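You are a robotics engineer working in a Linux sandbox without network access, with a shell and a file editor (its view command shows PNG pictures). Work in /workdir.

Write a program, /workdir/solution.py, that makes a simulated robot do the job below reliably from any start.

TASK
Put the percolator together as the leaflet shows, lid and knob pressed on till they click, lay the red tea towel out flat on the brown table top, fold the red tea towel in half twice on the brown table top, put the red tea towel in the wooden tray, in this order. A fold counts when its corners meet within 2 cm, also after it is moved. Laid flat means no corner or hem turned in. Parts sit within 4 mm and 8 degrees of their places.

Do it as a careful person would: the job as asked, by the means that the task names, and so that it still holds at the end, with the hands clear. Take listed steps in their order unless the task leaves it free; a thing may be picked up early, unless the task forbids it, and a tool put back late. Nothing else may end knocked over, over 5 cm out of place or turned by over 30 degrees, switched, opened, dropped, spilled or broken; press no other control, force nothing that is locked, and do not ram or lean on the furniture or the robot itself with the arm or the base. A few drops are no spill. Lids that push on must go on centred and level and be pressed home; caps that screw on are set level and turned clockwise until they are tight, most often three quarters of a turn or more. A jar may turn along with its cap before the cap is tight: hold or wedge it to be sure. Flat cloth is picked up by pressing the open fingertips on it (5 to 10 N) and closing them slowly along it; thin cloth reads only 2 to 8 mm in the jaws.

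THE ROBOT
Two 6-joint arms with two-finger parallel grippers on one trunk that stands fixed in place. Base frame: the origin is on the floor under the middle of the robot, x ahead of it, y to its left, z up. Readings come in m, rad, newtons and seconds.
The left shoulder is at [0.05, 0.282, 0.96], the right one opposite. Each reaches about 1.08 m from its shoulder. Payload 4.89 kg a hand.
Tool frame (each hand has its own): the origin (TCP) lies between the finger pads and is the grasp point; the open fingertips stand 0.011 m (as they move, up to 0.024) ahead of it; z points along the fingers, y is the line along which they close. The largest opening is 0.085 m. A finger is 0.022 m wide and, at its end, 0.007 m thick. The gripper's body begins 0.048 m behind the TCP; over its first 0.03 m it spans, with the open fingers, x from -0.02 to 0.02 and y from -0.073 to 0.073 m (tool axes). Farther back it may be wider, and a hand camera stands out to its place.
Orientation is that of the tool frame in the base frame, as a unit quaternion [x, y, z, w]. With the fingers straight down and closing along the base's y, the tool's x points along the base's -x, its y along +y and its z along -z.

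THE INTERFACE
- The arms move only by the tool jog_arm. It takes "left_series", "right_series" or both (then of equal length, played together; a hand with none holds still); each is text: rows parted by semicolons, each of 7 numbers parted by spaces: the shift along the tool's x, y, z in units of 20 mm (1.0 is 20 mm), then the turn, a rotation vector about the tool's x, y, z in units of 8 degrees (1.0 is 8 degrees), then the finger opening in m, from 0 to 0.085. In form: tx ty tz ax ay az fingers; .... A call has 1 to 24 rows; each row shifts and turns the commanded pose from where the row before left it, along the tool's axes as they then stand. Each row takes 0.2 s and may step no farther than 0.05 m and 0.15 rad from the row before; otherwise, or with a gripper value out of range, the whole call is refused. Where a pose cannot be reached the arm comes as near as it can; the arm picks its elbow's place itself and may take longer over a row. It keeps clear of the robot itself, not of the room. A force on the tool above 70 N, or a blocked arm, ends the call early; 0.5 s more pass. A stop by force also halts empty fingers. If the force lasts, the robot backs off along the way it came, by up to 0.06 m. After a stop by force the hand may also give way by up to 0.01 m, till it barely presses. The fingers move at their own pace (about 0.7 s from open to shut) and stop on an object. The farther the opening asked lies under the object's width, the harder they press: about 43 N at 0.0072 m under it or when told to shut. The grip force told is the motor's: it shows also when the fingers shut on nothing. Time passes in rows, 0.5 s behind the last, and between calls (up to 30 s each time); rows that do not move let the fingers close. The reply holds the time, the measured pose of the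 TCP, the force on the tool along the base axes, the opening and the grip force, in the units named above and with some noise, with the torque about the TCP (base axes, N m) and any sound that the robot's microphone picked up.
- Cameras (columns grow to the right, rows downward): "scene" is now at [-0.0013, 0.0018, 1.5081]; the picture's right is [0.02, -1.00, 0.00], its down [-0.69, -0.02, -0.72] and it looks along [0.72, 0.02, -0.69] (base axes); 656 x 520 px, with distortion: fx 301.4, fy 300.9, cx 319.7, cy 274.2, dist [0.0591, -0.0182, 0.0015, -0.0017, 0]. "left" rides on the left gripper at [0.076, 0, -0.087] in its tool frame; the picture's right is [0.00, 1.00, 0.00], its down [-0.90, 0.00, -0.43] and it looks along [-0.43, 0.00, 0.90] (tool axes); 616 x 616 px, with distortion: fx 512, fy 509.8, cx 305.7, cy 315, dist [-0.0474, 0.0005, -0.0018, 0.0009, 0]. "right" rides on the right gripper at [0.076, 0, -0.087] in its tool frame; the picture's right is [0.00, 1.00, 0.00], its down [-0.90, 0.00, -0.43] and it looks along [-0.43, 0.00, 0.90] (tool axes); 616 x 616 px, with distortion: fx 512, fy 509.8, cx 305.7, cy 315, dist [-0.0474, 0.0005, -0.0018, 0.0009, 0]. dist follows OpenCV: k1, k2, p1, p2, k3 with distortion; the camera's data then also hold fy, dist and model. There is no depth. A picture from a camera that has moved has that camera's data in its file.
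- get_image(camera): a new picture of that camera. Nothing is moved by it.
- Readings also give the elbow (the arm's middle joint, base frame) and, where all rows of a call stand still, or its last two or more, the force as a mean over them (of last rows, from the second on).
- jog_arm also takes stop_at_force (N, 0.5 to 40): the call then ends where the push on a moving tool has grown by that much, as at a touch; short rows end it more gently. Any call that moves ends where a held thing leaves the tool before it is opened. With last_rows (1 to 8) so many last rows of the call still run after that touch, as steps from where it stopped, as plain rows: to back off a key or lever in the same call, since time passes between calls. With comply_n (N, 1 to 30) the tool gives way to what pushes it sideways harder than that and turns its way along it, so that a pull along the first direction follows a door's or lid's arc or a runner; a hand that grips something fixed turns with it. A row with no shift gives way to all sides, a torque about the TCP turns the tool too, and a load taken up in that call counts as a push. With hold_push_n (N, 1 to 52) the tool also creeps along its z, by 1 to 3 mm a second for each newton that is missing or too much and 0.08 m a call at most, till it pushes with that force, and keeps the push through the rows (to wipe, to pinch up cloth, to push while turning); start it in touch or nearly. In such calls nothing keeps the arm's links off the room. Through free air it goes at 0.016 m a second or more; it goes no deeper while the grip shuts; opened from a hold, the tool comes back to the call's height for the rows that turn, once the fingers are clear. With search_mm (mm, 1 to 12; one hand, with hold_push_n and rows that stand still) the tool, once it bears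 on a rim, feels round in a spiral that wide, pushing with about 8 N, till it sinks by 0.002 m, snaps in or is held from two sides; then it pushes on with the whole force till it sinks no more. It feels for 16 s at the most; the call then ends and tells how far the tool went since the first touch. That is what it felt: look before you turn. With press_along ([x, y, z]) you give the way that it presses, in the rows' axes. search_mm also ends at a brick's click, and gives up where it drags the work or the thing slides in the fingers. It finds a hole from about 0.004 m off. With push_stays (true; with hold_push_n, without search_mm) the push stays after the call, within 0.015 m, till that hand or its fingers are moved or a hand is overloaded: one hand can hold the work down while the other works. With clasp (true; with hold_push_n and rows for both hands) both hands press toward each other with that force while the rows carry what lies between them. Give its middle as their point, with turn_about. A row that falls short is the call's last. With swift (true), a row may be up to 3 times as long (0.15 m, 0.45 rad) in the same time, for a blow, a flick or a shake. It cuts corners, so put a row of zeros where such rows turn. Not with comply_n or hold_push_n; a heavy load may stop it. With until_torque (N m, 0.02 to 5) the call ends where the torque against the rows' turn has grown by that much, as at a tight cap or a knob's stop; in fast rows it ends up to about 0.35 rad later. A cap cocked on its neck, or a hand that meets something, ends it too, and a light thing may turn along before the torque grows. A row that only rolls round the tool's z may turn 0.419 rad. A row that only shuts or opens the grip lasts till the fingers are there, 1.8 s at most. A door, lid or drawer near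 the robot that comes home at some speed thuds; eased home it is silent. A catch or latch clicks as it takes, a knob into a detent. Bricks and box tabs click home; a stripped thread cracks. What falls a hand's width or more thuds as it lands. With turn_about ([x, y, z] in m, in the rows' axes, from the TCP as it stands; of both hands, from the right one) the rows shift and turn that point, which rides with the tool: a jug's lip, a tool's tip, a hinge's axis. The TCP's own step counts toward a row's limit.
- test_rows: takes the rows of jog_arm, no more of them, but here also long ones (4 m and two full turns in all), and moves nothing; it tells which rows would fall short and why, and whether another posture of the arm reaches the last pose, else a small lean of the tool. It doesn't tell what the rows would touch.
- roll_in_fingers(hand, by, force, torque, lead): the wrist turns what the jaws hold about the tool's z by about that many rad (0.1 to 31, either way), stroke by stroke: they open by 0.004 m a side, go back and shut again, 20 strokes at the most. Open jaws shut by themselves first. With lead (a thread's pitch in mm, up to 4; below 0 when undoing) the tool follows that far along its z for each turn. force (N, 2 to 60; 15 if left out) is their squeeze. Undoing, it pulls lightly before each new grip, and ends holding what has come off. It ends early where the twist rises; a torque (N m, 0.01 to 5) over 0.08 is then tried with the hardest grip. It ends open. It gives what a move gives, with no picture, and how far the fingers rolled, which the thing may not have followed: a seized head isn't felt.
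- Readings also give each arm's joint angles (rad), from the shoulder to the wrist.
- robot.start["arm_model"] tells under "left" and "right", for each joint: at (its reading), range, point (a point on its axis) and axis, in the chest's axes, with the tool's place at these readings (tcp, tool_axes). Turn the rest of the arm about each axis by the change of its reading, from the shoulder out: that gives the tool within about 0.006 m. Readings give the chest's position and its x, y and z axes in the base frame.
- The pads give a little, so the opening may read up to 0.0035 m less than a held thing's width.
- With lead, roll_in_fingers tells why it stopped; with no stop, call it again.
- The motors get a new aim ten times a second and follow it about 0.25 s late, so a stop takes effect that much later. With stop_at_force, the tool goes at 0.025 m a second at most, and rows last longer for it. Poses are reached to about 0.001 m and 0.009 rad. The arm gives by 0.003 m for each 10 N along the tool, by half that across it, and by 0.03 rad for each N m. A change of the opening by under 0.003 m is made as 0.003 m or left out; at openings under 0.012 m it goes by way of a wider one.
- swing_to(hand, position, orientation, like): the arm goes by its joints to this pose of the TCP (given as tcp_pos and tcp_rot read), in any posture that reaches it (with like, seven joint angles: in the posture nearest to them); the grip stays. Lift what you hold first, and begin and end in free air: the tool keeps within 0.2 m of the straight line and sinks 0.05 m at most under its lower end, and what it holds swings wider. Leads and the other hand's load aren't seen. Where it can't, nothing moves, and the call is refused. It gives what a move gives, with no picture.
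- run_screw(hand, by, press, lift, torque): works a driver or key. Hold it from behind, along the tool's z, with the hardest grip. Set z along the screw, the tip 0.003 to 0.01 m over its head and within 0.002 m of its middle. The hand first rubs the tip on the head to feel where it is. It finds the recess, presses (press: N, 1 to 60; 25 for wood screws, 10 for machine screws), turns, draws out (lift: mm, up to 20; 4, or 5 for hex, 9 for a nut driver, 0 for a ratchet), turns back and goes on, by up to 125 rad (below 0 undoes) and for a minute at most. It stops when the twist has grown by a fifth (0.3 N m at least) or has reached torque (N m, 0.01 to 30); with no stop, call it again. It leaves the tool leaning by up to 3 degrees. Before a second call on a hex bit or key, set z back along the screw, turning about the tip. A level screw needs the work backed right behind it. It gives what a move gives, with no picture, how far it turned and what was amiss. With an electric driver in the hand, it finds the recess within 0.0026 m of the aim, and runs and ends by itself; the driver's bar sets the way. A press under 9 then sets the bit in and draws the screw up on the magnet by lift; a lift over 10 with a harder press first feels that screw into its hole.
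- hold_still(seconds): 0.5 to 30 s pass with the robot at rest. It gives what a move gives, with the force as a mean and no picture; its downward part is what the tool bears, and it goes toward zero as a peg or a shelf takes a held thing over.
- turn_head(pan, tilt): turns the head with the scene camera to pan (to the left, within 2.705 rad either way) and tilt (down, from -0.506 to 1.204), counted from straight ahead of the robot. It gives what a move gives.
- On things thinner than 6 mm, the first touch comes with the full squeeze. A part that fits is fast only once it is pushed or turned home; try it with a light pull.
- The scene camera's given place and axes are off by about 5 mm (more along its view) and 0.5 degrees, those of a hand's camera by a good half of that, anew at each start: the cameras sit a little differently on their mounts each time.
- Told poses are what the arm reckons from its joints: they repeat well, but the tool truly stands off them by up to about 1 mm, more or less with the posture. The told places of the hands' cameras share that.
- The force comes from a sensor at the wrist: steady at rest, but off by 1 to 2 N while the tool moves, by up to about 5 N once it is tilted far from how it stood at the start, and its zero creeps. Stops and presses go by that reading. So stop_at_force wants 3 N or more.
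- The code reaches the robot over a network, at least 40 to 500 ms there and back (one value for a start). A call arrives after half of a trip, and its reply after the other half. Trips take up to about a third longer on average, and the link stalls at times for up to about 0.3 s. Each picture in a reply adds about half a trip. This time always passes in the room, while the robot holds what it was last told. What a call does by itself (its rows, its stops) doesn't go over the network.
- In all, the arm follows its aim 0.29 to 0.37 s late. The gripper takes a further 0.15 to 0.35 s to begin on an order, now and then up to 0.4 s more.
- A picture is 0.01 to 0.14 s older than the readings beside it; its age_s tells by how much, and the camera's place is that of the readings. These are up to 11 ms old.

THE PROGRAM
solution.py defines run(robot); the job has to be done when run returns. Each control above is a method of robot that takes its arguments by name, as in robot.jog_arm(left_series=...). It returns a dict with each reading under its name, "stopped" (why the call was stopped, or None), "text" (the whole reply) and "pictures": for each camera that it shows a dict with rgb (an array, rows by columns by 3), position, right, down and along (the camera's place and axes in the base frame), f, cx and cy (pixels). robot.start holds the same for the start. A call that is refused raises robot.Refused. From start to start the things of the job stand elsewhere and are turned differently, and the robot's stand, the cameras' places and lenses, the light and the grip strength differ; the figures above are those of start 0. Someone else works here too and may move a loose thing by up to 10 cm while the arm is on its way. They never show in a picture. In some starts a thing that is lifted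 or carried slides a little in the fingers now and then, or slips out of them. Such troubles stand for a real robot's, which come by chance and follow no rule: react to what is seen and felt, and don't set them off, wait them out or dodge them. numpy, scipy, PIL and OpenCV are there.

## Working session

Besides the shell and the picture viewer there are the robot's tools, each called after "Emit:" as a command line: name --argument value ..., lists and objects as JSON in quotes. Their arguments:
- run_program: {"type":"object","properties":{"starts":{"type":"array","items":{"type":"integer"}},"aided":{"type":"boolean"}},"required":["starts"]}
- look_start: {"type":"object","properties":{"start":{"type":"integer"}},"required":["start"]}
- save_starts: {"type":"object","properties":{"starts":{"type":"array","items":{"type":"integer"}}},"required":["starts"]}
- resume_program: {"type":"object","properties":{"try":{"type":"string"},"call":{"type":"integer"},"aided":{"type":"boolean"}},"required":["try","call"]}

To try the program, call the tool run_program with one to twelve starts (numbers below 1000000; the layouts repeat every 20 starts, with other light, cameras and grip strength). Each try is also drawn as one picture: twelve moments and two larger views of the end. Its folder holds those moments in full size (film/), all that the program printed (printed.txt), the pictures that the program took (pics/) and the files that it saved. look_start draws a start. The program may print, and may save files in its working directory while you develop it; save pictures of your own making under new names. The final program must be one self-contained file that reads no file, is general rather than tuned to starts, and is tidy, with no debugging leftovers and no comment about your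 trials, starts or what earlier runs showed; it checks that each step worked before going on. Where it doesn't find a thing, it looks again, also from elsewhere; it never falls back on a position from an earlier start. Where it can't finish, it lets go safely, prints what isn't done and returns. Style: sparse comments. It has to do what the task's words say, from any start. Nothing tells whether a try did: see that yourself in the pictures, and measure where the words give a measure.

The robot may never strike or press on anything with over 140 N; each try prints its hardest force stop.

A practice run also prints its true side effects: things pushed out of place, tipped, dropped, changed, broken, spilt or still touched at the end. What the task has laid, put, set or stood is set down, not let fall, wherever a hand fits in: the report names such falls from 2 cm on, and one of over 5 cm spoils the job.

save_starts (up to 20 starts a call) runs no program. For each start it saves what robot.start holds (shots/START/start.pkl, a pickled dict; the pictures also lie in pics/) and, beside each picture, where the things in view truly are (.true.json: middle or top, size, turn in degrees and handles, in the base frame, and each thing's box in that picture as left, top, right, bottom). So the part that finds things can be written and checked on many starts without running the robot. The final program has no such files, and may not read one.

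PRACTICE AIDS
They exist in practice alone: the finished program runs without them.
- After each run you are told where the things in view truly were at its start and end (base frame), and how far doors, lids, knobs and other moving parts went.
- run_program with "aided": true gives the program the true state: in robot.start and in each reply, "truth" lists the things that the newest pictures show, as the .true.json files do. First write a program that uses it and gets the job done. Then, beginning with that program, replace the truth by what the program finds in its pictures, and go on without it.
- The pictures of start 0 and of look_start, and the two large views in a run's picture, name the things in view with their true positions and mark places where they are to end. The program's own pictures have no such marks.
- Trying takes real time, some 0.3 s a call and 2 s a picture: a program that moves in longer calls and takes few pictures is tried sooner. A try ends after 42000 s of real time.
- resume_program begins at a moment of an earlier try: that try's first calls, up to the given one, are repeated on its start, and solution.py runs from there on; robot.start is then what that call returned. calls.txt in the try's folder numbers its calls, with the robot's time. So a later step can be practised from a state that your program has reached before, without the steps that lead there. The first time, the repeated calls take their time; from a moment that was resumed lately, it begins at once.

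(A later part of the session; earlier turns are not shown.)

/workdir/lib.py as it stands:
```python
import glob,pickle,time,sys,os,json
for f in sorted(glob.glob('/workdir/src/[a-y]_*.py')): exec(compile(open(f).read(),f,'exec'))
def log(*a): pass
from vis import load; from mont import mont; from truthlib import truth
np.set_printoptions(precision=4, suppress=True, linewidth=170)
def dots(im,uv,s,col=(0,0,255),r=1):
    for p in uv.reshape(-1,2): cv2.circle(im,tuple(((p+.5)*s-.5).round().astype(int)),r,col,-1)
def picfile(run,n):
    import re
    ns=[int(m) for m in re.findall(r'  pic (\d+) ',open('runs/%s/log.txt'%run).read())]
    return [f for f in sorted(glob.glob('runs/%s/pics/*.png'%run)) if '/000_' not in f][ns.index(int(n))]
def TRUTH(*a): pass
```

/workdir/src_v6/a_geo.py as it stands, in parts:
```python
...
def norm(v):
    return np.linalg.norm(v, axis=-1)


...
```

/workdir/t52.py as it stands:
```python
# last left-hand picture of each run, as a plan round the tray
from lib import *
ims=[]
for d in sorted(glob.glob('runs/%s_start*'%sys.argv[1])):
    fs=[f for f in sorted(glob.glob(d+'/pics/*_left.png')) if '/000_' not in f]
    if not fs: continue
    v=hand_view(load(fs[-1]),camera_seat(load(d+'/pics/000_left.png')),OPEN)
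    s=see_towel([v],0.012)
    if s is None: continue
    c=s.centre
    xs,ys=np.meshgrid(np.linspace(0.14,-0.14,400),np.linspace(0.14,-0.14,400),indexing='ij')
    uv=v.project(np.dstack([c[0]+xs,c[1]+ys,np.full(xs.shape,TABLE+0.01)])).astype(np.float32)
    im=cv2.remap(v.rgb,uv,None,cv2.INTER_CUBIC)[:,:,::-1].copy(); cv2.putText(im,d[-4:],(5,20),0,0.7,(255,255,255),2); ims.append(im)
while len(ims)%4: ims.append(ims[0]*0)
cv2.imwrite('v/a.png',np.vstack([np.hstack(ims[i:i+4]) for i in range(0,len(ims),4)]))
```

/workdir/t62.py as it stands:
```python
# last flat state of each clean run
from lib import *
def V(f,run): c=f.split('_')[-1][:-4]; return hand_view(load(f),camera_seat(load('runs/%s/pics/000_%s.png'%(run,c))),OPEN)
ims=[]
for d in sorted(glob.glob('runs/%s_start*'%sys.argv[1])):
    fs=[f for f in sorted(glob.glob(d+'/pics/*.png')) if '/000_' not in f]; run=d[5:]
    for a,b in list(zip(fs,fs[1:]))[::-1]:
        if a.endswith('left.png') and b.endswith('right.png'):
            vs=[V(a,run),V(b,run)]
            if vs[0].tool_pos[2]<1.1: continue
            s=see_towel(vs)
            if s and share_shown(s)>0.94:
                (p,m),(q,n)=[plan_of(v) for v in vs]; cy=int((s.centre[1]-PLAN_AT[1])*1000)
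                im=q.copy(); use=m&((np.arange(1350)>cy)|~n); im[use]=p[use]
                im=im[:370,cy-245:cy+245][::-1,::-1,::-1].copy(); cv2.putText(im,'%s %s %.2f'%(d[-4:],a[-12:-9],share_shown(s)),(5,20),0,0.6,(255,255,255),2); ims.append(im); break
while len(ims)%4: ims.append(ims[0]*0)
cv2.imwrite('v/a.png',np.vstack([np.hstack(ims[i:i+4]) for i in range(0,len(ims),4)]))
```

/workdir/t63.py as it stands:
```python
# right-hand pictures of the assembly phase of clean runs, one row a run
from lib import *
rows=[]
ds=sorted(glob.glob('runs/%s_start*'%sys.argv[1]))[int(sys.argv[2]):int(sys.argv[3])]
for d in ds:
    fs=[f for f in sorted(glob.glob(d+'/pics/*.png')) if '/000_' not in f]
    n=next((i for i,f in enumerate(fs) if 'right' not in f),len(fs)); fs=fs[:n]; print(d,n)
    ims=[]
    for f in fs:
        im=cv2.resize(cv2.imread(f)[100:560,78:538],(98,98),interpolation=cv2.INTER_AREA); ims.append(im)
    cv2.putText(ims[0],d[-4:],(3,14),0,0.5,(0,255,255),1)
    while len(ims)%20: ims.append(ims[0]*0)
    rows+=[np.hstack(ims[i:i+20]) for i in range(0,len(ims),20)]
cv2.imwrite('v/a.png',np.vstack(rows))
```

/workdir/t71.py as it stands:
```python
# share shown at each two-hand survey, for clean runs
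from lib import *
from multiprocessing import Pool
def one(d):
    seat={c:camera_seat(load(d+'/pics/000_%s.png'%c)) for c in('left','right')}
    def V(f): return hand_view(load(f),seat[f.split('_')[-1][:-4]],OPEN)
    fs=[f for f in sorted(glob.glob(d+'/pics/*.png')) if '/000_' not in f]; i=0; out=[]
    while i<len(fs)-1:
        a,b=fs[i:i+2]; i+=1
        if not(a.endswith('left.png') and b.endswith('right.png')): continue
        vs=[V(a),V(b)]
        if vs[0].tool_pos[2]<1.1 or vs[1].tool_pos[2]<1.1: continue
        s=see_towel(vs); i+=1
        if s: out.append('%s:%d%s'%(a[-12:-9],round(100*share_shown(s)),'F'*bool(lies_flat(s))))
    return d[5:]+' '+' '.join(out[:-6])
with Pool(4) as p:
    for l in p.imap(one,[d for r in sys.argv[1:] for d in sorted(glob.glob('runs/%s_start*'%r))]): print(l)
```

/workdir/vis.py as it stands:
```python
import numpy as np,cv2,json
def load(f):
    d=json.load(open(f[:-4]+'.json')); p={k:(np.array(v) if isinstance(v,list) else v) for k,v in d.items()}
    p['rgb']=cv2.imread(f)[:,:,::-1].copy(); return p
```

Emit:
run_program --starts '[1072,1073,1074,1075,1076,1077,1078,1079,1080,1081,1082,1083]'

```text
start 1072: the program ran to its end; ended at 1469 s after 663 calls; force stops 0; side effects: none; picture: runs/080_start1072/film.png
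truly, at the start (base frame, m): percolator pot middle [0.906, -0.162, 0.802], turned -8.0 degrees; pump stem middle [0.942, -0.294, 0.798], turned 150.0 degrees; grounds basket middle [0.794, -0.286, 0.759], turned 161.0 degrees; spreader disc middle [0.751, -0.18, 0.747], turned -73.0 degrees; percolator lid middle [0.683, -0.287, 0.754], turned -166.0 degrees; lid knob middle [0.848, -0.389, 0.753], turned 48.0 degrees; red tea towel middle [0.842, 0.127, 0.758], its own corners [[0.746, 0.125, 0.744], [0.837, 0.179, 0.747], [0.995, 0.202, 0.741], [0.849, 0.03, 0.742]], 30% lying open; brown table top top [0.91, 0.1, 0.74], turned -90.0 degrees; wooden tray inside top [0.938, 0.429, 0.744], turned -63.0 degrees; wooden tray middle [0.938, 0.429, 0.755], turned -63.0 degrees
truly, at the end (base frame, m): percolator pot middle [0.906, -0.162, 0.802], turned -8.0 degrees; percolator lid middle [0.903, -0.162, 0.873], turned -161.0 degrees; lid knob middle [0.903, -0.162, 0.89], turned 63.0 degrees; red tea towel middle [0.918, 0.429, 0.748], its own corners [[0.8, 0.446, 0.753], [0.801, 0.448, 0.752], [0.801, 0.451, 0.745], [0.805, 0.44, 0.755]], 26% lying open; brown table top top [0.91, 0.1, 0.74], turned -90.0 degrees; wooden tray inside top [0.938, 0.429, 0.744], turned -63.0 degrees; leaflet middle [1.111, -0.32, 0.873], turned -89.0 degrees
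Done.

start 1073: the program ran to its end; ended at 601 s after 273 calls; force stops 0; side effects: none; picture: runs/080_start1073/film.png
truly, at the start (base frame, m): percolator pot middle [0.844, -0.103, 0.802], turned -6.0 degrees; pump stem middle [0.876, 0.006, 0.798], turned 115.0 degrees; grounds basket middle [0.672, -0.21, 0.759], turned -80.0 degrees; spreader disc middle [0.84, -0.289, 0.747], turned -16.0 degrees; percolator lid middle [0.677, -0.072, 0.754], turned 78.0 degrees; lid knob middle [0.695, -0.29, 0.753], turned -128.0 degrees; red tea towel middle [0.938, 0.18, 0.758], its own corners [[0.842, 0.189, 0.741], [0.946, 0.221, 0.741], [1.087, 0.255, 0.741], [0.928, 0.081, 0.741]], 31% lying open; brown table top top [0.91, 0.2, 0.74], turned -90.0 degrees; wooden tray inside top [0.823, 0.461, 0.744], turned -115.0 degrees; wooden tray middle [0.823, 0.461, 0.755], turned -115.0 degrees
truly, at the end (base frame, m): percolator pot middle [0.845, -0.104, 0.802], turned -5.0 degrees; percolator lid middle [0.842, -0.104, 0.873], turned 72.0 degrees; lid knob middle [0.842, -0.104, 0.89], turned -115.0 degrees; red tea towel middle [0.812, 0.472, 0.748], its own corners [[0.752, 0.575, 0.747], [0.756, 0.578, 0.748], [0.755, 0.574, 0.75], [0.751, 0.573, 0.745]], 27% lying open; brown table top top [0.91, 0.2, 0.74], turned -90.0 degrees; wooden tray inside top [0.823, 0.461, 0.744], turned -115.0 degrees; leaflet middle [1.112, -0.25, 0.873], turned -90.0 degrees; wooden tray middle [0.823, 0.461, 0.755], turned -115.0 degrees
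Done.

start 1074: the program ran to its end; ended at 608 s after 308 calls; force stops 0; side effects: none; picture: runs/080_start1074/film.png
truly, at the start (base frame, m): percolator pot middle [0.901, -0.19, 0.802], turned -12.0 degrees; pump stem middle [0.8, -0.059, 0.798], turned 68.0 degrees; grounds basket middle [0.863, -0.368, 0.759], turned 123.0 degrees; spreader disc middle [0.701, -0.041, 0.747], turned -87.0 degrees; percolator lid middle [0.709, -0.294, 0.754], turned -127.0 degrees; lid knob middle [0.875, -0.08, 0.753], turned -176.0 degrees; red tea towel middle [0.877, 0.115, 0.761], its own corners [[0.785, 0.114, 0.741], [0.883, 0.157, 0.745], [1.016, 0.194, 0.741], [0.861, 0.042, 0.741]], 25% lying open; brown table top top [0.91, 0.15, 0.74], turned -90.0 degrees; wooden tray inside top [0.841, 0.376, 0.744], turned -98.0 degrees; wooden tray middle [0.841, 0.376, 0.755], turned -98.0 degrees
truly, at the end (base frame, m): percolator pot middle [0.9, -0.193, 0.802], turned -12.0 degrees; percolator lid middle [0.898, -0.192, 0.873], turned -122.0 degrees; lid knob middle [0.898, -0.192, 0.89], turned -123.0 degrees; red tea towel middle [0.84, 0.383, 0.749], its own corners [[0.75, 0.463, 0.749], [0.747, 0.457, 0.749], [0.75, 0.46, 0.745], [0.755, 0.46, 0.752]], 26% lying open; brown table top top [0.91, 0.15, 0.74], turned -90.0 degrees; wooden tray inside top [0.841, 0.376, 0.744], turned -98.0 degrees; leaflet middle [1.117, -0.298, 0.873], turned -91.0 degrees; wooden tray middle [0.841, 0.376, 0.755], turned -98.0 degrees
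Done.

start 1075: the program ran to its end; ended at 641 s after 309 calls; force stops 0; side effects: none; picture: runs/080_start1075/film.png
truly, at the start (base frame, m): percolator pot middle [0.802, -0.204, 0.802], turned 174.0 degrees; pump stem middle [0.657, 0.053, 0.798], turned -151.0 degrees; grounds basket middle [0.888, -0.45, 0.759], turned -70.0 degrees; spreader disc middle [0.685, -0.053, 0.747], turned 28.0 degrees; percolator lid middle [0.725, -0.394, 0.754], turned 33.0 degrees; lid knob middle [0.671, -0.207, 0.753], turned -172.0 degrees; red tea towel middle [0.901, 0.158, 0.759], its own corners [[0.801, 0.152, 0.741], [0.894, 0.202, 0.741], [1.053, 0.233, 0.741], [0.909, 0.085, 0.741]], 28% lying open; brown table top top [0.91, 0.1, 0.74], turned -90.0 degrees; wooden tray inside top [0.802, 0.432, 0.744], turned -86.0 degrees
truly, at the end (base frame, m): percolator pot middle [0.803, -0.204, 0.802], turned 174.0 degrees; percolator lid middle [0.805, -0.205, 0.873], turned 46.0 degrees; lid knob middle [0.805, -0.205, 0.89], turned -176.0 degrees; red tea towel middle [0.798, 0.437, 0.748], its own corners [[0.699, 0.501, 0.745], [0.701, 0.498, 0.753], [0.702, 0.504, 0.748], [0.699, 0.501, 0.747]], 26% lying open; brown table top top [0.91, 0.1, 0.74], turned -90.0 degrees; wooden tray inside top [0.802, 0.432, 0.744], turned -86.0 degrees; leaflet middle [1.071, -0.315, 0.873], turned -91.0 degrees; wooden tray middle [0.802, 0.432, 0.755], turned -86.0 degrees
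Done.

start 1076: the program ran to its end; ended at 610 s after 311 calls; force stops 0; side effects: none; picture: runs/080_start1076/film.png
truly, at the start (base frame, m): percolator pot middle [0.821, -0.121, 0.802], turned -7.0 degrees; pump stem middle [0.646, -0.084, 0.798], turned -56.0 degrees; grounds basket middle [0.794, -0.273, 0.759], turned 162.0 degrees; spreader disc middle [0.901, -0.367, 0.747], turned 55.0 degrees; percolator lid middle [0.67, -0.258, 0.754], turned -27.0 degrees; lid knob middle [0.769, -0.405, 0.753], turned 76.0 degrees; red tea towel middle [0.88, 0.064, 0.756], its own corners [[0.806, 0.121, 0.741], [0.907, 0.094, 0.743], [1.058, 0.054, 0.741], [0.842, -0.041, 0.741]], 31% lying open; brown table top top [0.91, 0.1, 0.74], turned -90.0 degrees; wooden tray inside top [0.894, 0.363, 0.744], turned -64.0 degrees
truly, at the end (base frame, m): percolator pot middle [0.82, -0.12, 0.802], turned -6.0 degrees; percolator lid middle [0.817, -0.12, 0.873], turned -20.0 degrees; lid knob middle [0.817, -0.12, 0.89], turned 98.0 degrees; red tea towel middle [0.878, 0.363, 0.748], its own corners [[0.761, 0.386, 0.748], [0.764, 0.384, 0.747], [0.762, 0.387, 0.745], [0.765, 0.378, 0.752]], 27% lying open; brown table top top [0.91, 0.1, 0.74], turned -90.0 degrees; wooden tray inside top [0.894, 0.363, 0.744], turned -64.0 degrees; leaflet middle [1.063, -0.286, 0.873], turned -89.0 degrees
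Done.

start 1077: the program ran to its end; ended at 768 s after 371 calls; force stops 0; side effects: none; picture: runs/080_start1077/film.png
truly, at the start (base frame, m): percolator pot middle [0.894, -0.135, 0.802], turned -147.0 degrees; pump stem middle [0.918, -0.358, 0.798], turned 56.0 degrees; grounds basket middle [0.71, -0.087, 0.759], turned -144.0 degrees; spreader disc middle [0.736, -0.246, 0.747], turned -51.0 degrees; percolator lid middle [0.677, -0.37, 0.754], turned 42.0 degrees; lid knob middle [0.899, -0.291, 0.753], turned -2.0 degrees; red tea towel middle [0.909, 0.109, 0.757], its own corners [[0.831, 0.133, 0.741], [0.924, 0.156, 0.741], [1.052, 0.149, 0.741], [0.969, -0.046, 0.741]], 30% lying open; brown table top top [0.91, 0.1, 0.74], turned -90.0 degrees; wooden tray inside top [0.823, 0.402, 0.744], turned -91.0 degrees; wooden tray middle [0.823, 0.402, 0.755], turned -91.0 degrees
truly, at the end (base frame, m): percolator pot middle [0.894, -0.137, 0.802], turned -147.0 degrees; percolator lid middle [0.897, -0.135, 0.873], turned 57.0 degrees; lid knob middle [0.897, -0.135, 0.89], turned 8.0 degrees; red tea towel middle [0.823, 0.404, 0.748], its own corners [[0.728, 0.472, 0.745], [0.728, 0.474, 0.752], [0.729, 0.481, 0.749], [0.725, 0.469, 0.746]], 26% lying open; brown table top top [0.91, 0.1, 0.74], turned -90.0 degrees; wooden tray inside top [0.823, 0.402, 0.744], turned -91.0 degrees; leaflet middle [1.122, -0.264, 0.873], turned -91.0 degrees; wooden tray middle [0.823, 0.402, 0.755], turned -91.0 degrees
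Done.

start 1078: the program ran to its end; ended at 734 s after 319 calls; force stops 0; side effects: none; picture: runs/080_start1078/film.png
truly, at the start (base frame, m): percolator pot middle [0.899, -0.135, 0.802], turned 59.0 degrees; pump stem middle [0.892, -0.412, 0.798], turned -172.0 degrees; grounds basket middle [0.674, -0.03, 0.759], turned -79.0 degrees; spreader disc middle [0.752, -0.062, 0.747], turned 90.0 degrees; percolator lid middle [0.685, -0.275, 0.754], turned -60.0 degrees; lid knob middle [0.753, -0.142, 0.753], turned 94.0 degrees; red tea towel middle [0.848, 0.111, 0.759], its own corners [[0.775, 0.118, 0.741], [0.865, 0.155, 0.744], [0.99, 0.15, 0.741], [0.84, -0.001, 0.741]], 27% lying open; wooden tray inside top [0.835, 0.462, 0.744], turned -103.0 degrees; wooden tray middle [0.835, 0.462, 0.755], turned -103.0 degrees
truly, at the end (base frame, m): percolator pot middle [0.899, -0.136, 0.802], turned 60.0 degrees; percolator lid middle [0.898, -0.138, 0.873], turned -54.0 degrees; lid knob middle [0.898, -0.138, 0.89], turned 92.0 degrees; red tea towel middle [0.831, 0.47, 0.748], its own corners [[0.75, 0.551, 0.756], [0.761, 0.563, 0.745], [0.757, 0.561, 0.746], [0.752, 0.557, 0.748]], 27% lying open; brown table top top [0.91, 0.1, 0.74], turned -90.0 degrees; wooden tray inside top [0.835, 0.462, 0.744], turned -103.0 degrees; leaflet middle [1.106, -0.295, 0.873], turned -88.0 degrees; wooden tray middle [0.835, 0.462, 0.755], turned -103.0 degrees
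Done.

start 1079: the program ran to its end; ended at 1055 s after 474 calls; force stops 0; side effects: none; picture: runs/080_start1079/film.png
truly, at the start (base frame, m): percolator pot middle [0.89, -0.126, 0.802], turned -76.0 degrees; pump stem middle [0.736, -0.314, 0.798], turned -31.0 degrees; grounds basket middle [0.647, -0.228, 0.759], turned 76.0 degrees; spreader disc middle [0.738, -0.066, 0.747], turned 42.0 degrees; percolator lid middle [0.903, -0.369, 0.754], turned 58.0 degrees; lid knob middle [0.816, -0.265, 0.753], turned 61.0 degrees; red tea towel middle [0.872, 0.203, 0.757], its own corners [[0.776, 0.202, 0.741], [0.86, 0.259, 0.743], [1.03, 0.262, 0.741], [0.875, 0.087, 0.741]], 31% lying open; brown table top top [0.91, 0.15, 0.74], turned -90.0 degrees; wooden tray inside top [0.9, 0.527, 0.744], turned -69.0 degrees
truly, at the end (base frame, m): percolator pot middle [0.892, -0.126, 0.802], turned -77.0 degrees; percolator lid middle [0.892, -0.123, 0.873], turned 74.0 degrees; lid knob middle [0.892, -0.123, 0.89], turned 68.0 degrees; red tea towel middle [0.887, 0.527, 0.748], its own corners [[0.774, 0.562, 0.746], [0.774, 0.566, 0.749], [0.776, 0.56, 0.75], [0.777, 0.566, 0.745]], 27% lying open; brown table top top [0.91, 0.15, 0.74], turned -90.0 degrees; wooden tray inside top [0.9, 0.527, 0.744], turned -69.0 degrees; leaflet middle [1.095, -0.299, 0.873], turned -87.0 degrees
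Done.

start 1080: the program ran to its end; ended at 782 s after 354 calls; force stops 0; side effects: none; picture: runs/080_start1080/film.png
truly, at the start (base frame, m): percolator pot middle [0.918, -0.2, 0.802], turned 0.0 degrees; pump stem middle [0.712, -0.254, 0.798], turned -54.0 degrees; grounds basket middle [0.946, -0.402, 0.759], turned -149.0 degrees; spreader disc middle [0.659, -0.014, 0.747], turned -9.0 degrees; percolator lid middle [0.713, -0.374, 0.754], turned 22.0 degrees; lid knob middle [0.924, -0.32, 0.753], turned 26.0 degrees; red tea towel middle [0.885, 0.067, 0.759], its own corners [[0.805, 0.096, 0.741], [0.902, 0.114, 0.743], [1.059, 0.069, 0.741], [0.885, -0.024, 0.741]], 28% lying open; brown table top top [0.91, 0.1, 0.74], turned -90.0 degrees; wooden tray inside top [0.839, 0.455, 0.744], turned -89.0 degrees; wooden tray middle [0.839, 0.455, 0.755], turned -89.0 degrees
truly, at the end (base frame, m): percolator pot middle [0.918, -0.199, 0.802], turned 2.0 degrees; percolator lid middle [0.915, -0.199, 0.873], turned 31.0 degrees; lid knob middle [0.915, -0.199, 0.89], turned -1.0 degrees; red tea towel middle [0.835, 0.462, 0.748], its own corners [[0.738, 0.529, 0.745], [0.74, 0.525, 0.754], [0.74, 0.529, 0.748], [0.738, 0.529, 0.747]], 26% lying open; brown table top top [0.91, 0.1, 0.74], turned -90.0 degrees; wooden tray inside top [0.839, 0.455, 0.744], turned -89.0 degrees; leaflet middle [1.114, -0.34, 0.873], turned -90.0 degrees; wooden tray middle [0.839, 0.455, 0.755], turned -89.0 degrees
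Done.

start 1081: the program ran to its end; ended at 724 s after 323 calls; force stops 0; side effects: none; picture: runs/080_start1081/film.png
truly, at the start (base frame, m): percolator pot middle [0.89, -0.154, 0.802], turned 15.0 degrees; pump stem middle [0.679, -0.368, 0.798], turned 80.0 degrees; grounds basket middle [0.731, -0.15, 0.759], turned -109.0 degrees; spreader disc middle [0.725, -0.057, 0.747], turned 97.0 degrees; percolator lid middle [0.926, -0.351, 0.754], turned 108.0 degrees; lid knob middle [0.683, -0.253, 0.753], turned 30.0 degrees; red tea towel middle [0.915, 0.123, 0.758], its own corners [[0.814, 0.126, 0.741], [0.916, 0.17, 0.741], [1.091, 0.172, 0.741], [0.908, 0.026, 0.741]], 29% lying open; brown table top top [0.91, 0.1, 0.74], turned -90.0 degrees; wooden tray inside top [0.926, 0.482, 0.744], turned -87.0 degrees
truly, at the end (base frame, m): percolator pot middle [0.89, -0.158, 0.802], turned 16.0 degrees; percolator lid middle [0.888, -0.159, 0.873], turned 122.0 degrees; lid knob middle [0.888, -0.159, 0.89], turned 33.0 degrees; red tea towel middle [0.921, 0.489, 0.748], its own corners [[0.826, 0.559, 0.747], [0.824, 0.558, 0.748], [0.822, 0.554, 0.749], [0.826, 0.557, 0.745]], 26% lying open; brown table top top [0.91, 0.1, 0.74], turned -90.0 degrees; wooden tray inside top [0.926, 0.482, 0.744], turned -87.0 degrees; leaflet middle [1.115, -0.3, 0.873], turned -89.0 degrees
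Done.

start 1082: the program ran to its end; ended at 570 s after 282 calls; force stops 0; side effects: none; picture: runs/080_start1082/film.png
truly, at the start (base frame, m): percolator pot middle [0.853, -0.156, 0.802], turned 73.0 degrees; pump stem middle [0.789, -0.314, 0.798], turned -2.0 degrees; grounds basket middle [0.666, -0.345, 0.759], turned -71.0 degrees; spreader disc middle [0.729, -0.121, 0.747], turned 3.0 degrees; percolator lid middle [0.767, -0.409, 0.754], turned 93.0 degrees; lid knob middle [0.695, -0.249, 0.753], turned 179.0 degrees; red tea towel middle [0.868, 0.134, 0.762], its own corners [[0.782, 0.153, 0.741], [0.883, 0.175, 0.741], [1.019, 0.17, 0.742], [0.856, 0.062, 0.741]], 21% lying open; wooden tray inside top [0.845, 0.449, 0.744], turned -118.0 degrees; wooden tray middle [0.845, 0.449, 0.755], turned -118.0 degrees
truly, at the end (base frame, m): percolator pot middle [0.852, -0.158, 0.802], turned 73.0 degrees; percolator lid middle [0.851, -0.16, 0.873], turned 111.0 degrees; lid knob middle [0.851, -0.16, 0.89], turned -177.0 degrees; red tea towel middle [0.836, 0.461, 0.748], its own corners [[0.785, 0.565, 0.75], [0.79, 0.569, 0.745], [0.789, 0.572, 0.747], [0.788, 0.57, 0.749]], 27% lying open; brown table top top [0.91, 0.1, 0.74], turned -90.0 degrees; wooden tray inside top [0.845, 0.449, 0.744], turned -118.0 degrees; leaflet middle [1.114, -0.295, 0.873], turned -88.0 degrees; wooden tray middle [0.845, 0.449, 0.755], turned -118.0 degrees
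Done.

start 1083: the program ran to its end; ended at 582 s after 278 calls; force stops 0; side effects: none; picture: runs/080_start1083/film.png
truly, at the start (base frame, m): percolator pot middle [0.928, -0.189, 0.802], turned -78.0 degrees; pump stem middle [0.8, -0.069, 0.798], turned -72.0 degrees; grounds basket middle [0.894, -0.329, 0.759], turned -173.0 degrees; spreader disc middle [0.698, -0.061, 0.747], turned -41.0 degrees; percolator lid middle [0.686, -0.38, 0.754], turned -41.0 degrees; lid knob middle [0.809, -0.163, 0.753], turned -136.0 degrees; red tea towel middle [0.848, 0.129, 0.758], its own corners [[0.765, 0.14, 0.741], [0.853, 0.179, 0.741], [0.994, 0.188, 0.741], [0.893, 0.044, 0.741]], 29% lying open; wooden tray inside top [0.886, 0.357, 0.744], turned -92.0 degrees
truly, at the end (base frame, m): percolator pot middle [0.929, -0.188, 0.802], turned -78.0 degrees; percolator lid middle [0.928, -0.185, 0.873], turned -29.0 degrees; lid knob middle [0.928, -0.185, 0.89], turned -140.0 degrees; red tea towel middle [0.885, 0.365, 0.748], its own corners [[0.79, 0.435, 0.761], [0.795, 0.441, 0.745], [0.791, 0.44, 0.746], [0.815, 0.436, 0.759]], 26% lying open; brown table top top [0.91, 0.1, 0.74], turned -90.0 degrees; wooden tray inside top [0.886, 0.357, 0.744], turned -92.0 degrees; leaflet middle [1.115, -0.338, 0.873], turned -88.0 degrees
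Done.
```

```bash
cd /workdir && python3 - <<'E'
import numpy as np
K={1072:[[0.8,0.446,0.753],[0.801,0.448,0.752],[0.801,0.451,0.745],[0.805,0.44,0.755]],
1073:[[0.752,0.575,0.747],[0.756,0.578,0.748],[0.755,0.574,0.75],[0.751,0.573,0.745]],
1074:[[0.75,0.463,0.749],[0.747,0.457,0.749],[0.75,0.46,0.745],[0.755,0.46,0.752]],
1075:[[0.699,0.501,0.745],[0.701,0.498,0.753],[0.702,0.504,0.748],[0.699,0.501,0.747]],
1076:[[0.761,0.386,0.748],[0.764,0.384,0.747],[0.762,0.387,0.745],[0.765,0.378,0.752]],
1077:[[0.728,0.472,0.745],[0.728,0.474,0.752],[0.729,0.481,0.749],[0.725,0.469,0.746]],
1078:[[0.75,0.551,0.756],[0.761,0.563,0.745],[0.757,0.561,0.746],[0.752,0.557,0.748]],
1079:[[0.774,0.562,0.746],[0.774,0.566,0.749],[0.776,0.56,0.75],[0.777,0.566,0.745]],
1080:[[0.738,0.529,0.745],[0.74,0.525,0.754],[0.74,0.529,0.748],[0.738,0.529,0.747]],
1081:[[0.826,0.559,0.747],[0.824,0.558,0.748],[0.822,0.554,0.749],[0.826,0.557,0.745]],
1082:[[0.785,0.565,0.75],[0.79,0.569,0.745],[0.789,0.572,0.747],[0.788,0.57,0.749]],
1083:[[0.79,0.435,0.761],[0.795,0.441,0.745],[0.791,0.44,0.746],[0.815,0.436,0.759]]}
for k,c in K.items():
    c=np.array(c); d=c[:,None]-c
    print(k,round(np.linalg.norm(d,axis=2).max()*1000,1),round(np.linalg.norm(d[...,:2],axis=2).max()*1000,1))
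E
python3 t52.py 080 && cp v/a.png v/tray.png && python3 t62.py 080 && cp v/a.png v/flat.png && python3 t63.py 080 0 12 && cp v/a.png v/asm.png; python3 t71.py 080
```

```text
1072 15.4 11.7
1073 7.7 7.1
1074 9.1 8.5
1075 8.8 6.1
1076 11.8 9.5
1077 13.0 12.6
1078 19.6 16.3
1079 7.9 6.3
1080 10.0 4.5
1081 6.7 6.4
1082 8.6 8.1
1083 27.6 25.0
runs/080_start1072 20
runs/080_start1073 22
runs/080_start1074 23
runs/080_start1075 23
runs/080_start1076 23
runs/080_start1077 21
runs/080_start1078 27
runs/080_start1079 21
runs/080_start1080 32
runs/080_start1081 27
runs/080_start1082 24
runs/080_start1083 23
080_start1072 112:28 150:56 229:87 250:100 258:100F 260:100F 279:50 289:50 298:47 306:46 314:46 323:46 329:45 368:31 488:30 541:85 548:85 560:87 580:99F 582:99F 595:99F 597:99F 616:50 625:49
080_start1073 120:27 182:87 204:100F 206:100F
080_start1074 118:22 133:29 193:85 214:100F 216:100F 229:100F 231:100F 251:52
080_start1075 120:25 135:26 220:87 241:100F 243:100F
080_start1076 121:29 182:69 205:87 227:99F 229:99F 241:99F 243:99F
080_start1077 120:28 182:72 190:73 212:70 234:73 246:73 289:89 310:102F 312:101F
080_start1078 136:24 196:77 211:77 232:98 240:99F 242:99F 255:99F 257:99F
080_start1079 118:29 158:51 403:99 415:100F 417:100F
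080_start1080 178:24 192:40 249:65 272:83 293:99F 295:99F
080_start1081 133:26 199:44 235:83 256:100F 258:100F
080_start1082 121:20 136:30 151:33 190:87 212:101F 214:101F
080_start1083 122:26 184:82 206:99F 208:99F
```

View /workdir/v/tray.png

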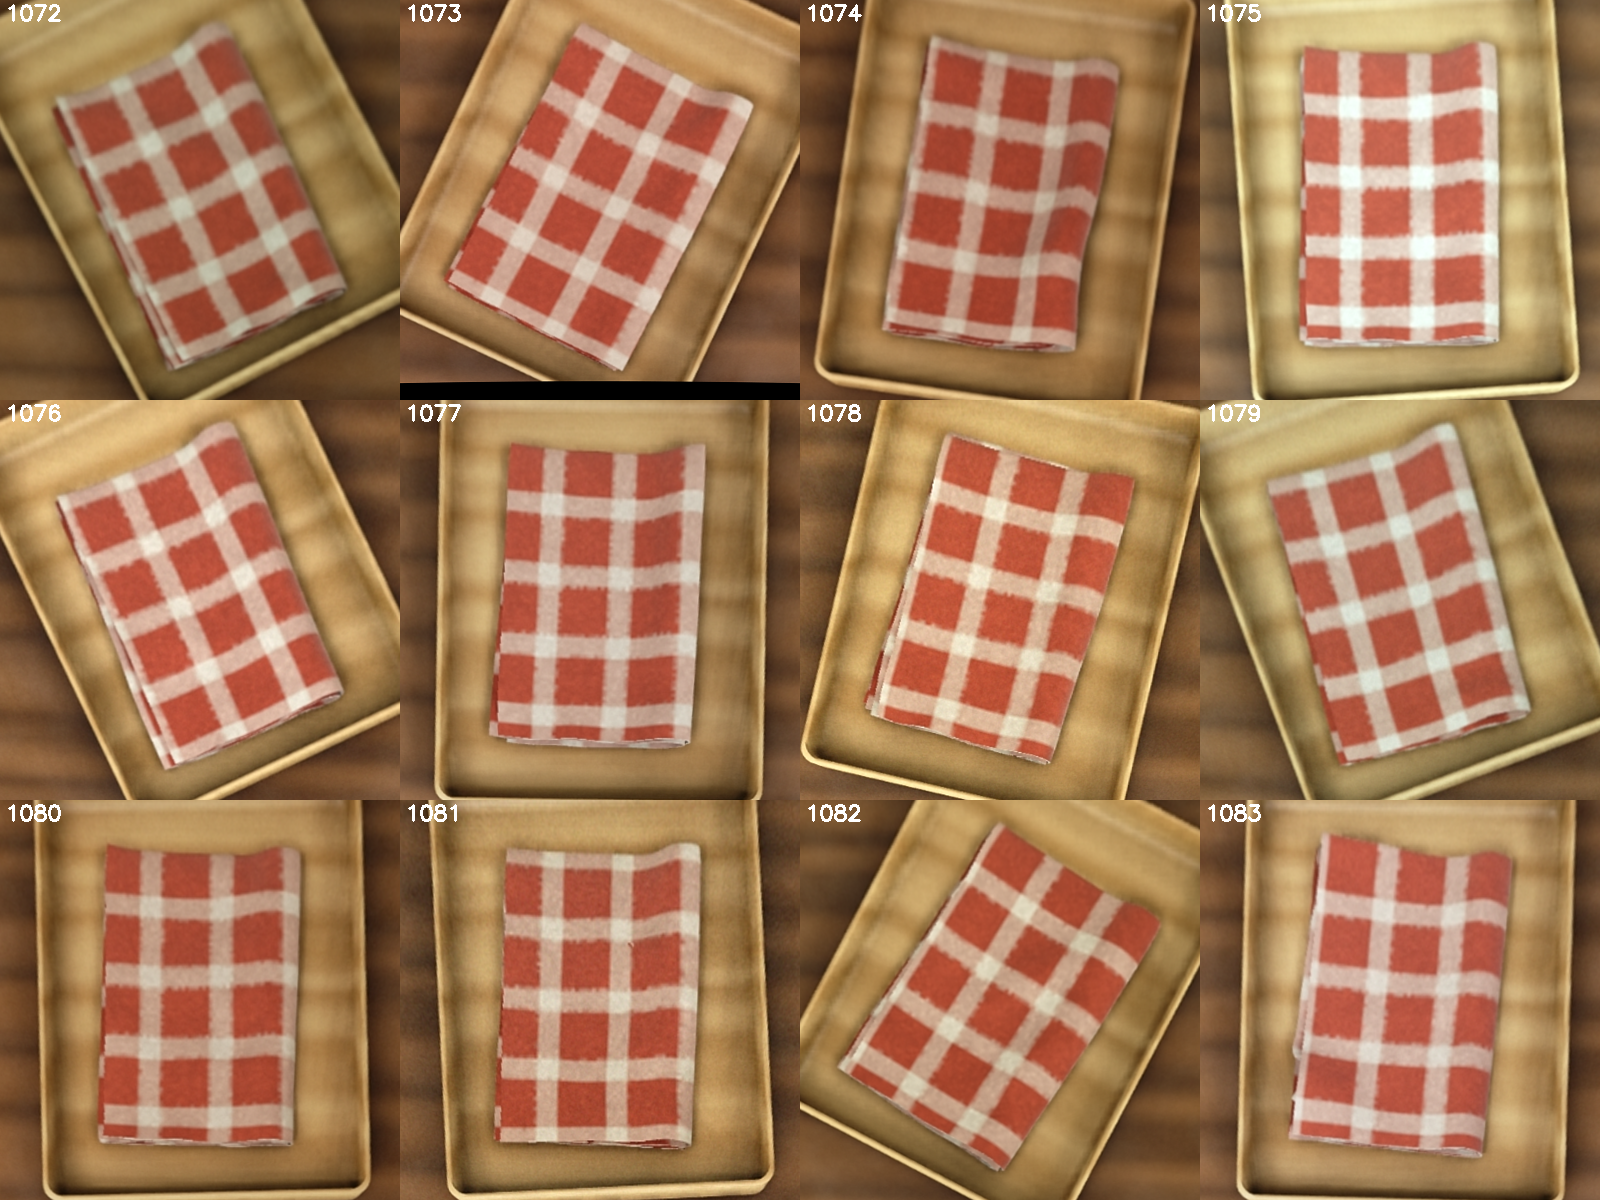

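View /workdir/v/flat.png

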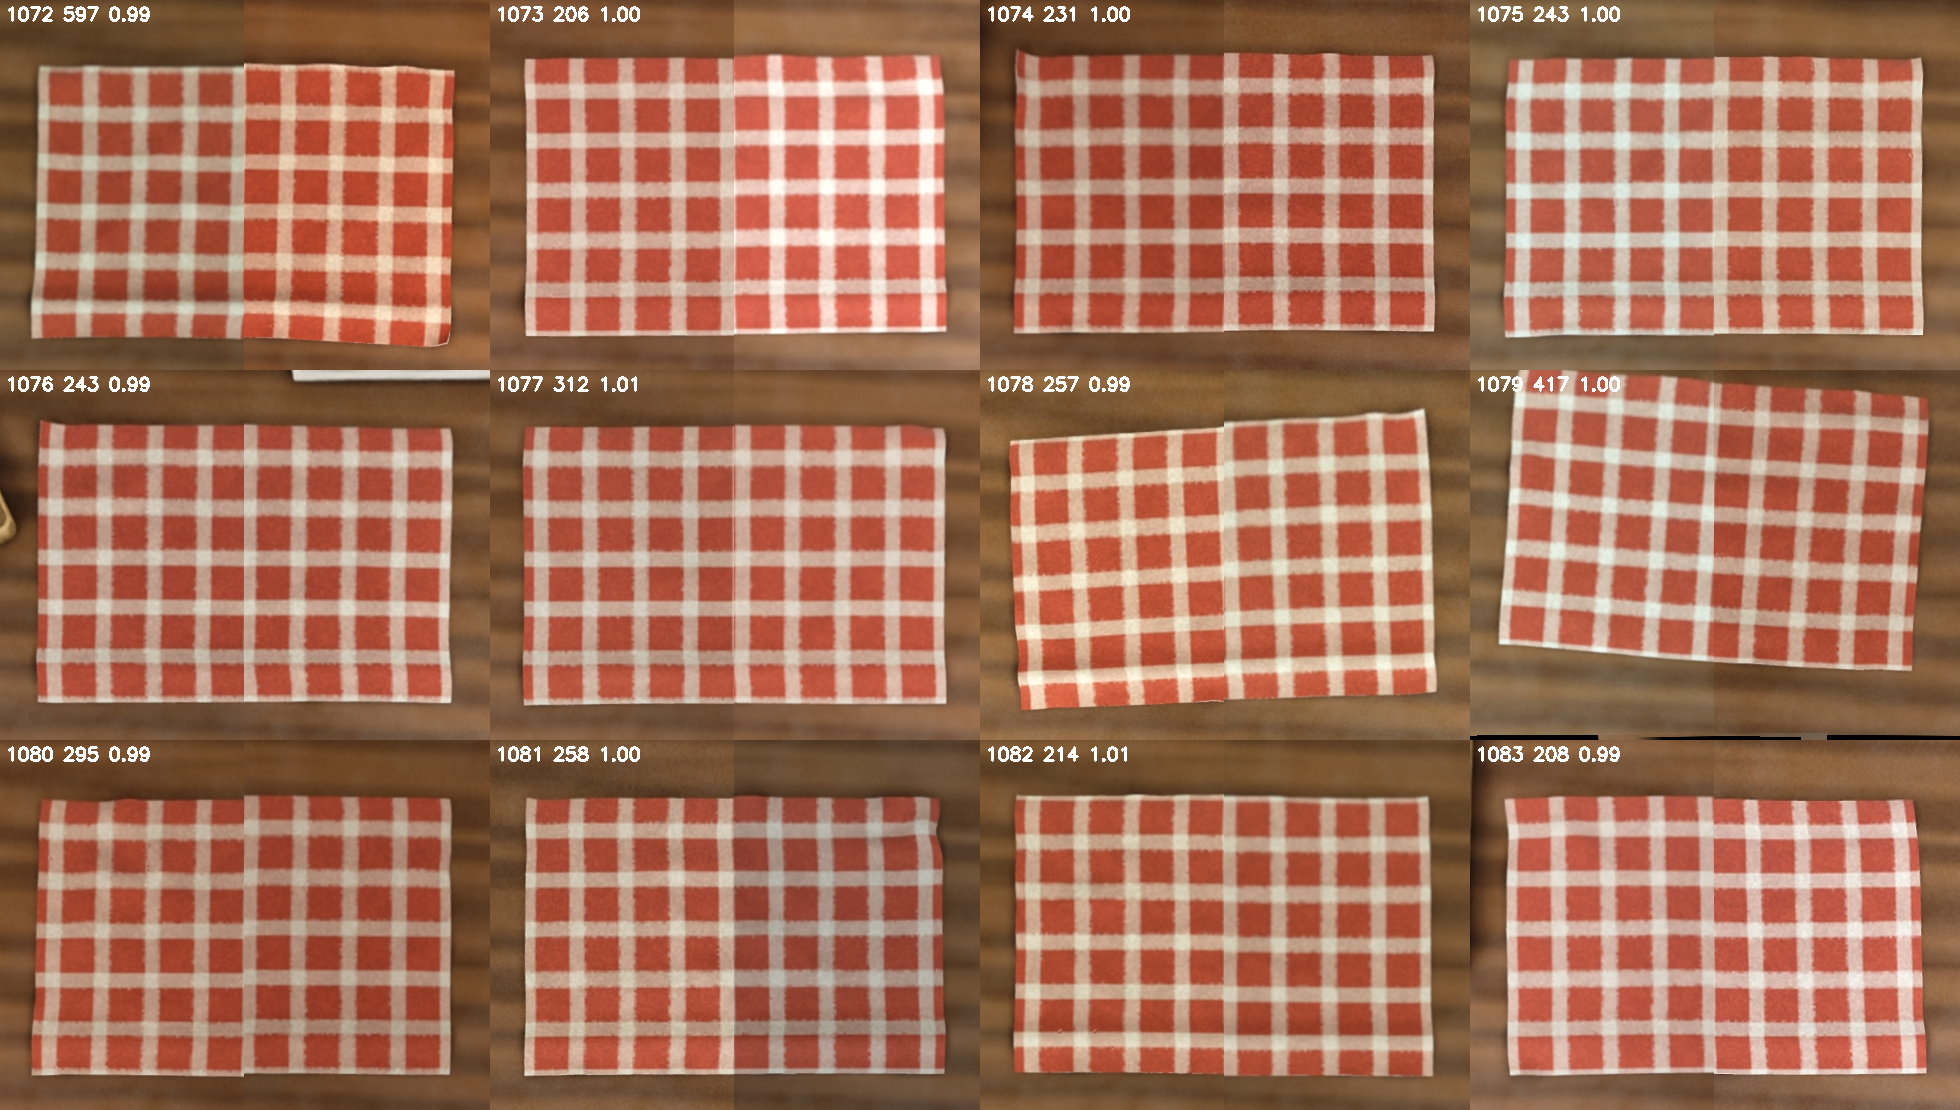

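```bash
cd /workdir; ls runs/080_start1083/pics | grep png | tail -48 | tr '\n' ' '; python3 - <<'E'
from lib import *
d='runs/080_start1083'
fs=[f for f in sorted(glob.glob(d+'/pics/*.png')) if int(f.split('/')[-1][:3])>=206]
ims=[]
for f in fs:
    im=cv2.resize(cv2.imread(f),(280,280),interpolation=cv2.INTER_AREA); cv2.putText(im,f.split('/')[-1][:-4],(3,15),0,0.5,(0,255,255),1); ims.append(im)
while len(ims)%7: ims.append(ims[0]*0)
cv2.imwrite('v/a.png',np.vstack([np.hstack(ims[i:i+7]) for i in range(0,len(ims),7)]))
E
```

```text
120_left.png 122_left.png 123_right.png 126_left.png 140_right.png 143_right.png 159_scene.png 163_right.png 165_right.png 180_scene.png 184_left.png 185_right.png 187_left.png 188_right.png 206_left.png 207_right.png 208_left.png 209_right.png 211_left.png 213_right.png 216_right.png 217_left.png 229_left.png 230_right.png 232_left.png 238_left.png 239_right.png 242_left.png 247_left.png 248_right.png 259_left.png 260_right.png 266_left.png 267_right.png 269_left.png 275_left.png 276_right.png 278_left.png 284_left.png 285_right.png 286_scene.png 288_left.png 298_scene.png 303_scene.png 305_left.png 308_right.png 320_right.png 321_right.png 
```

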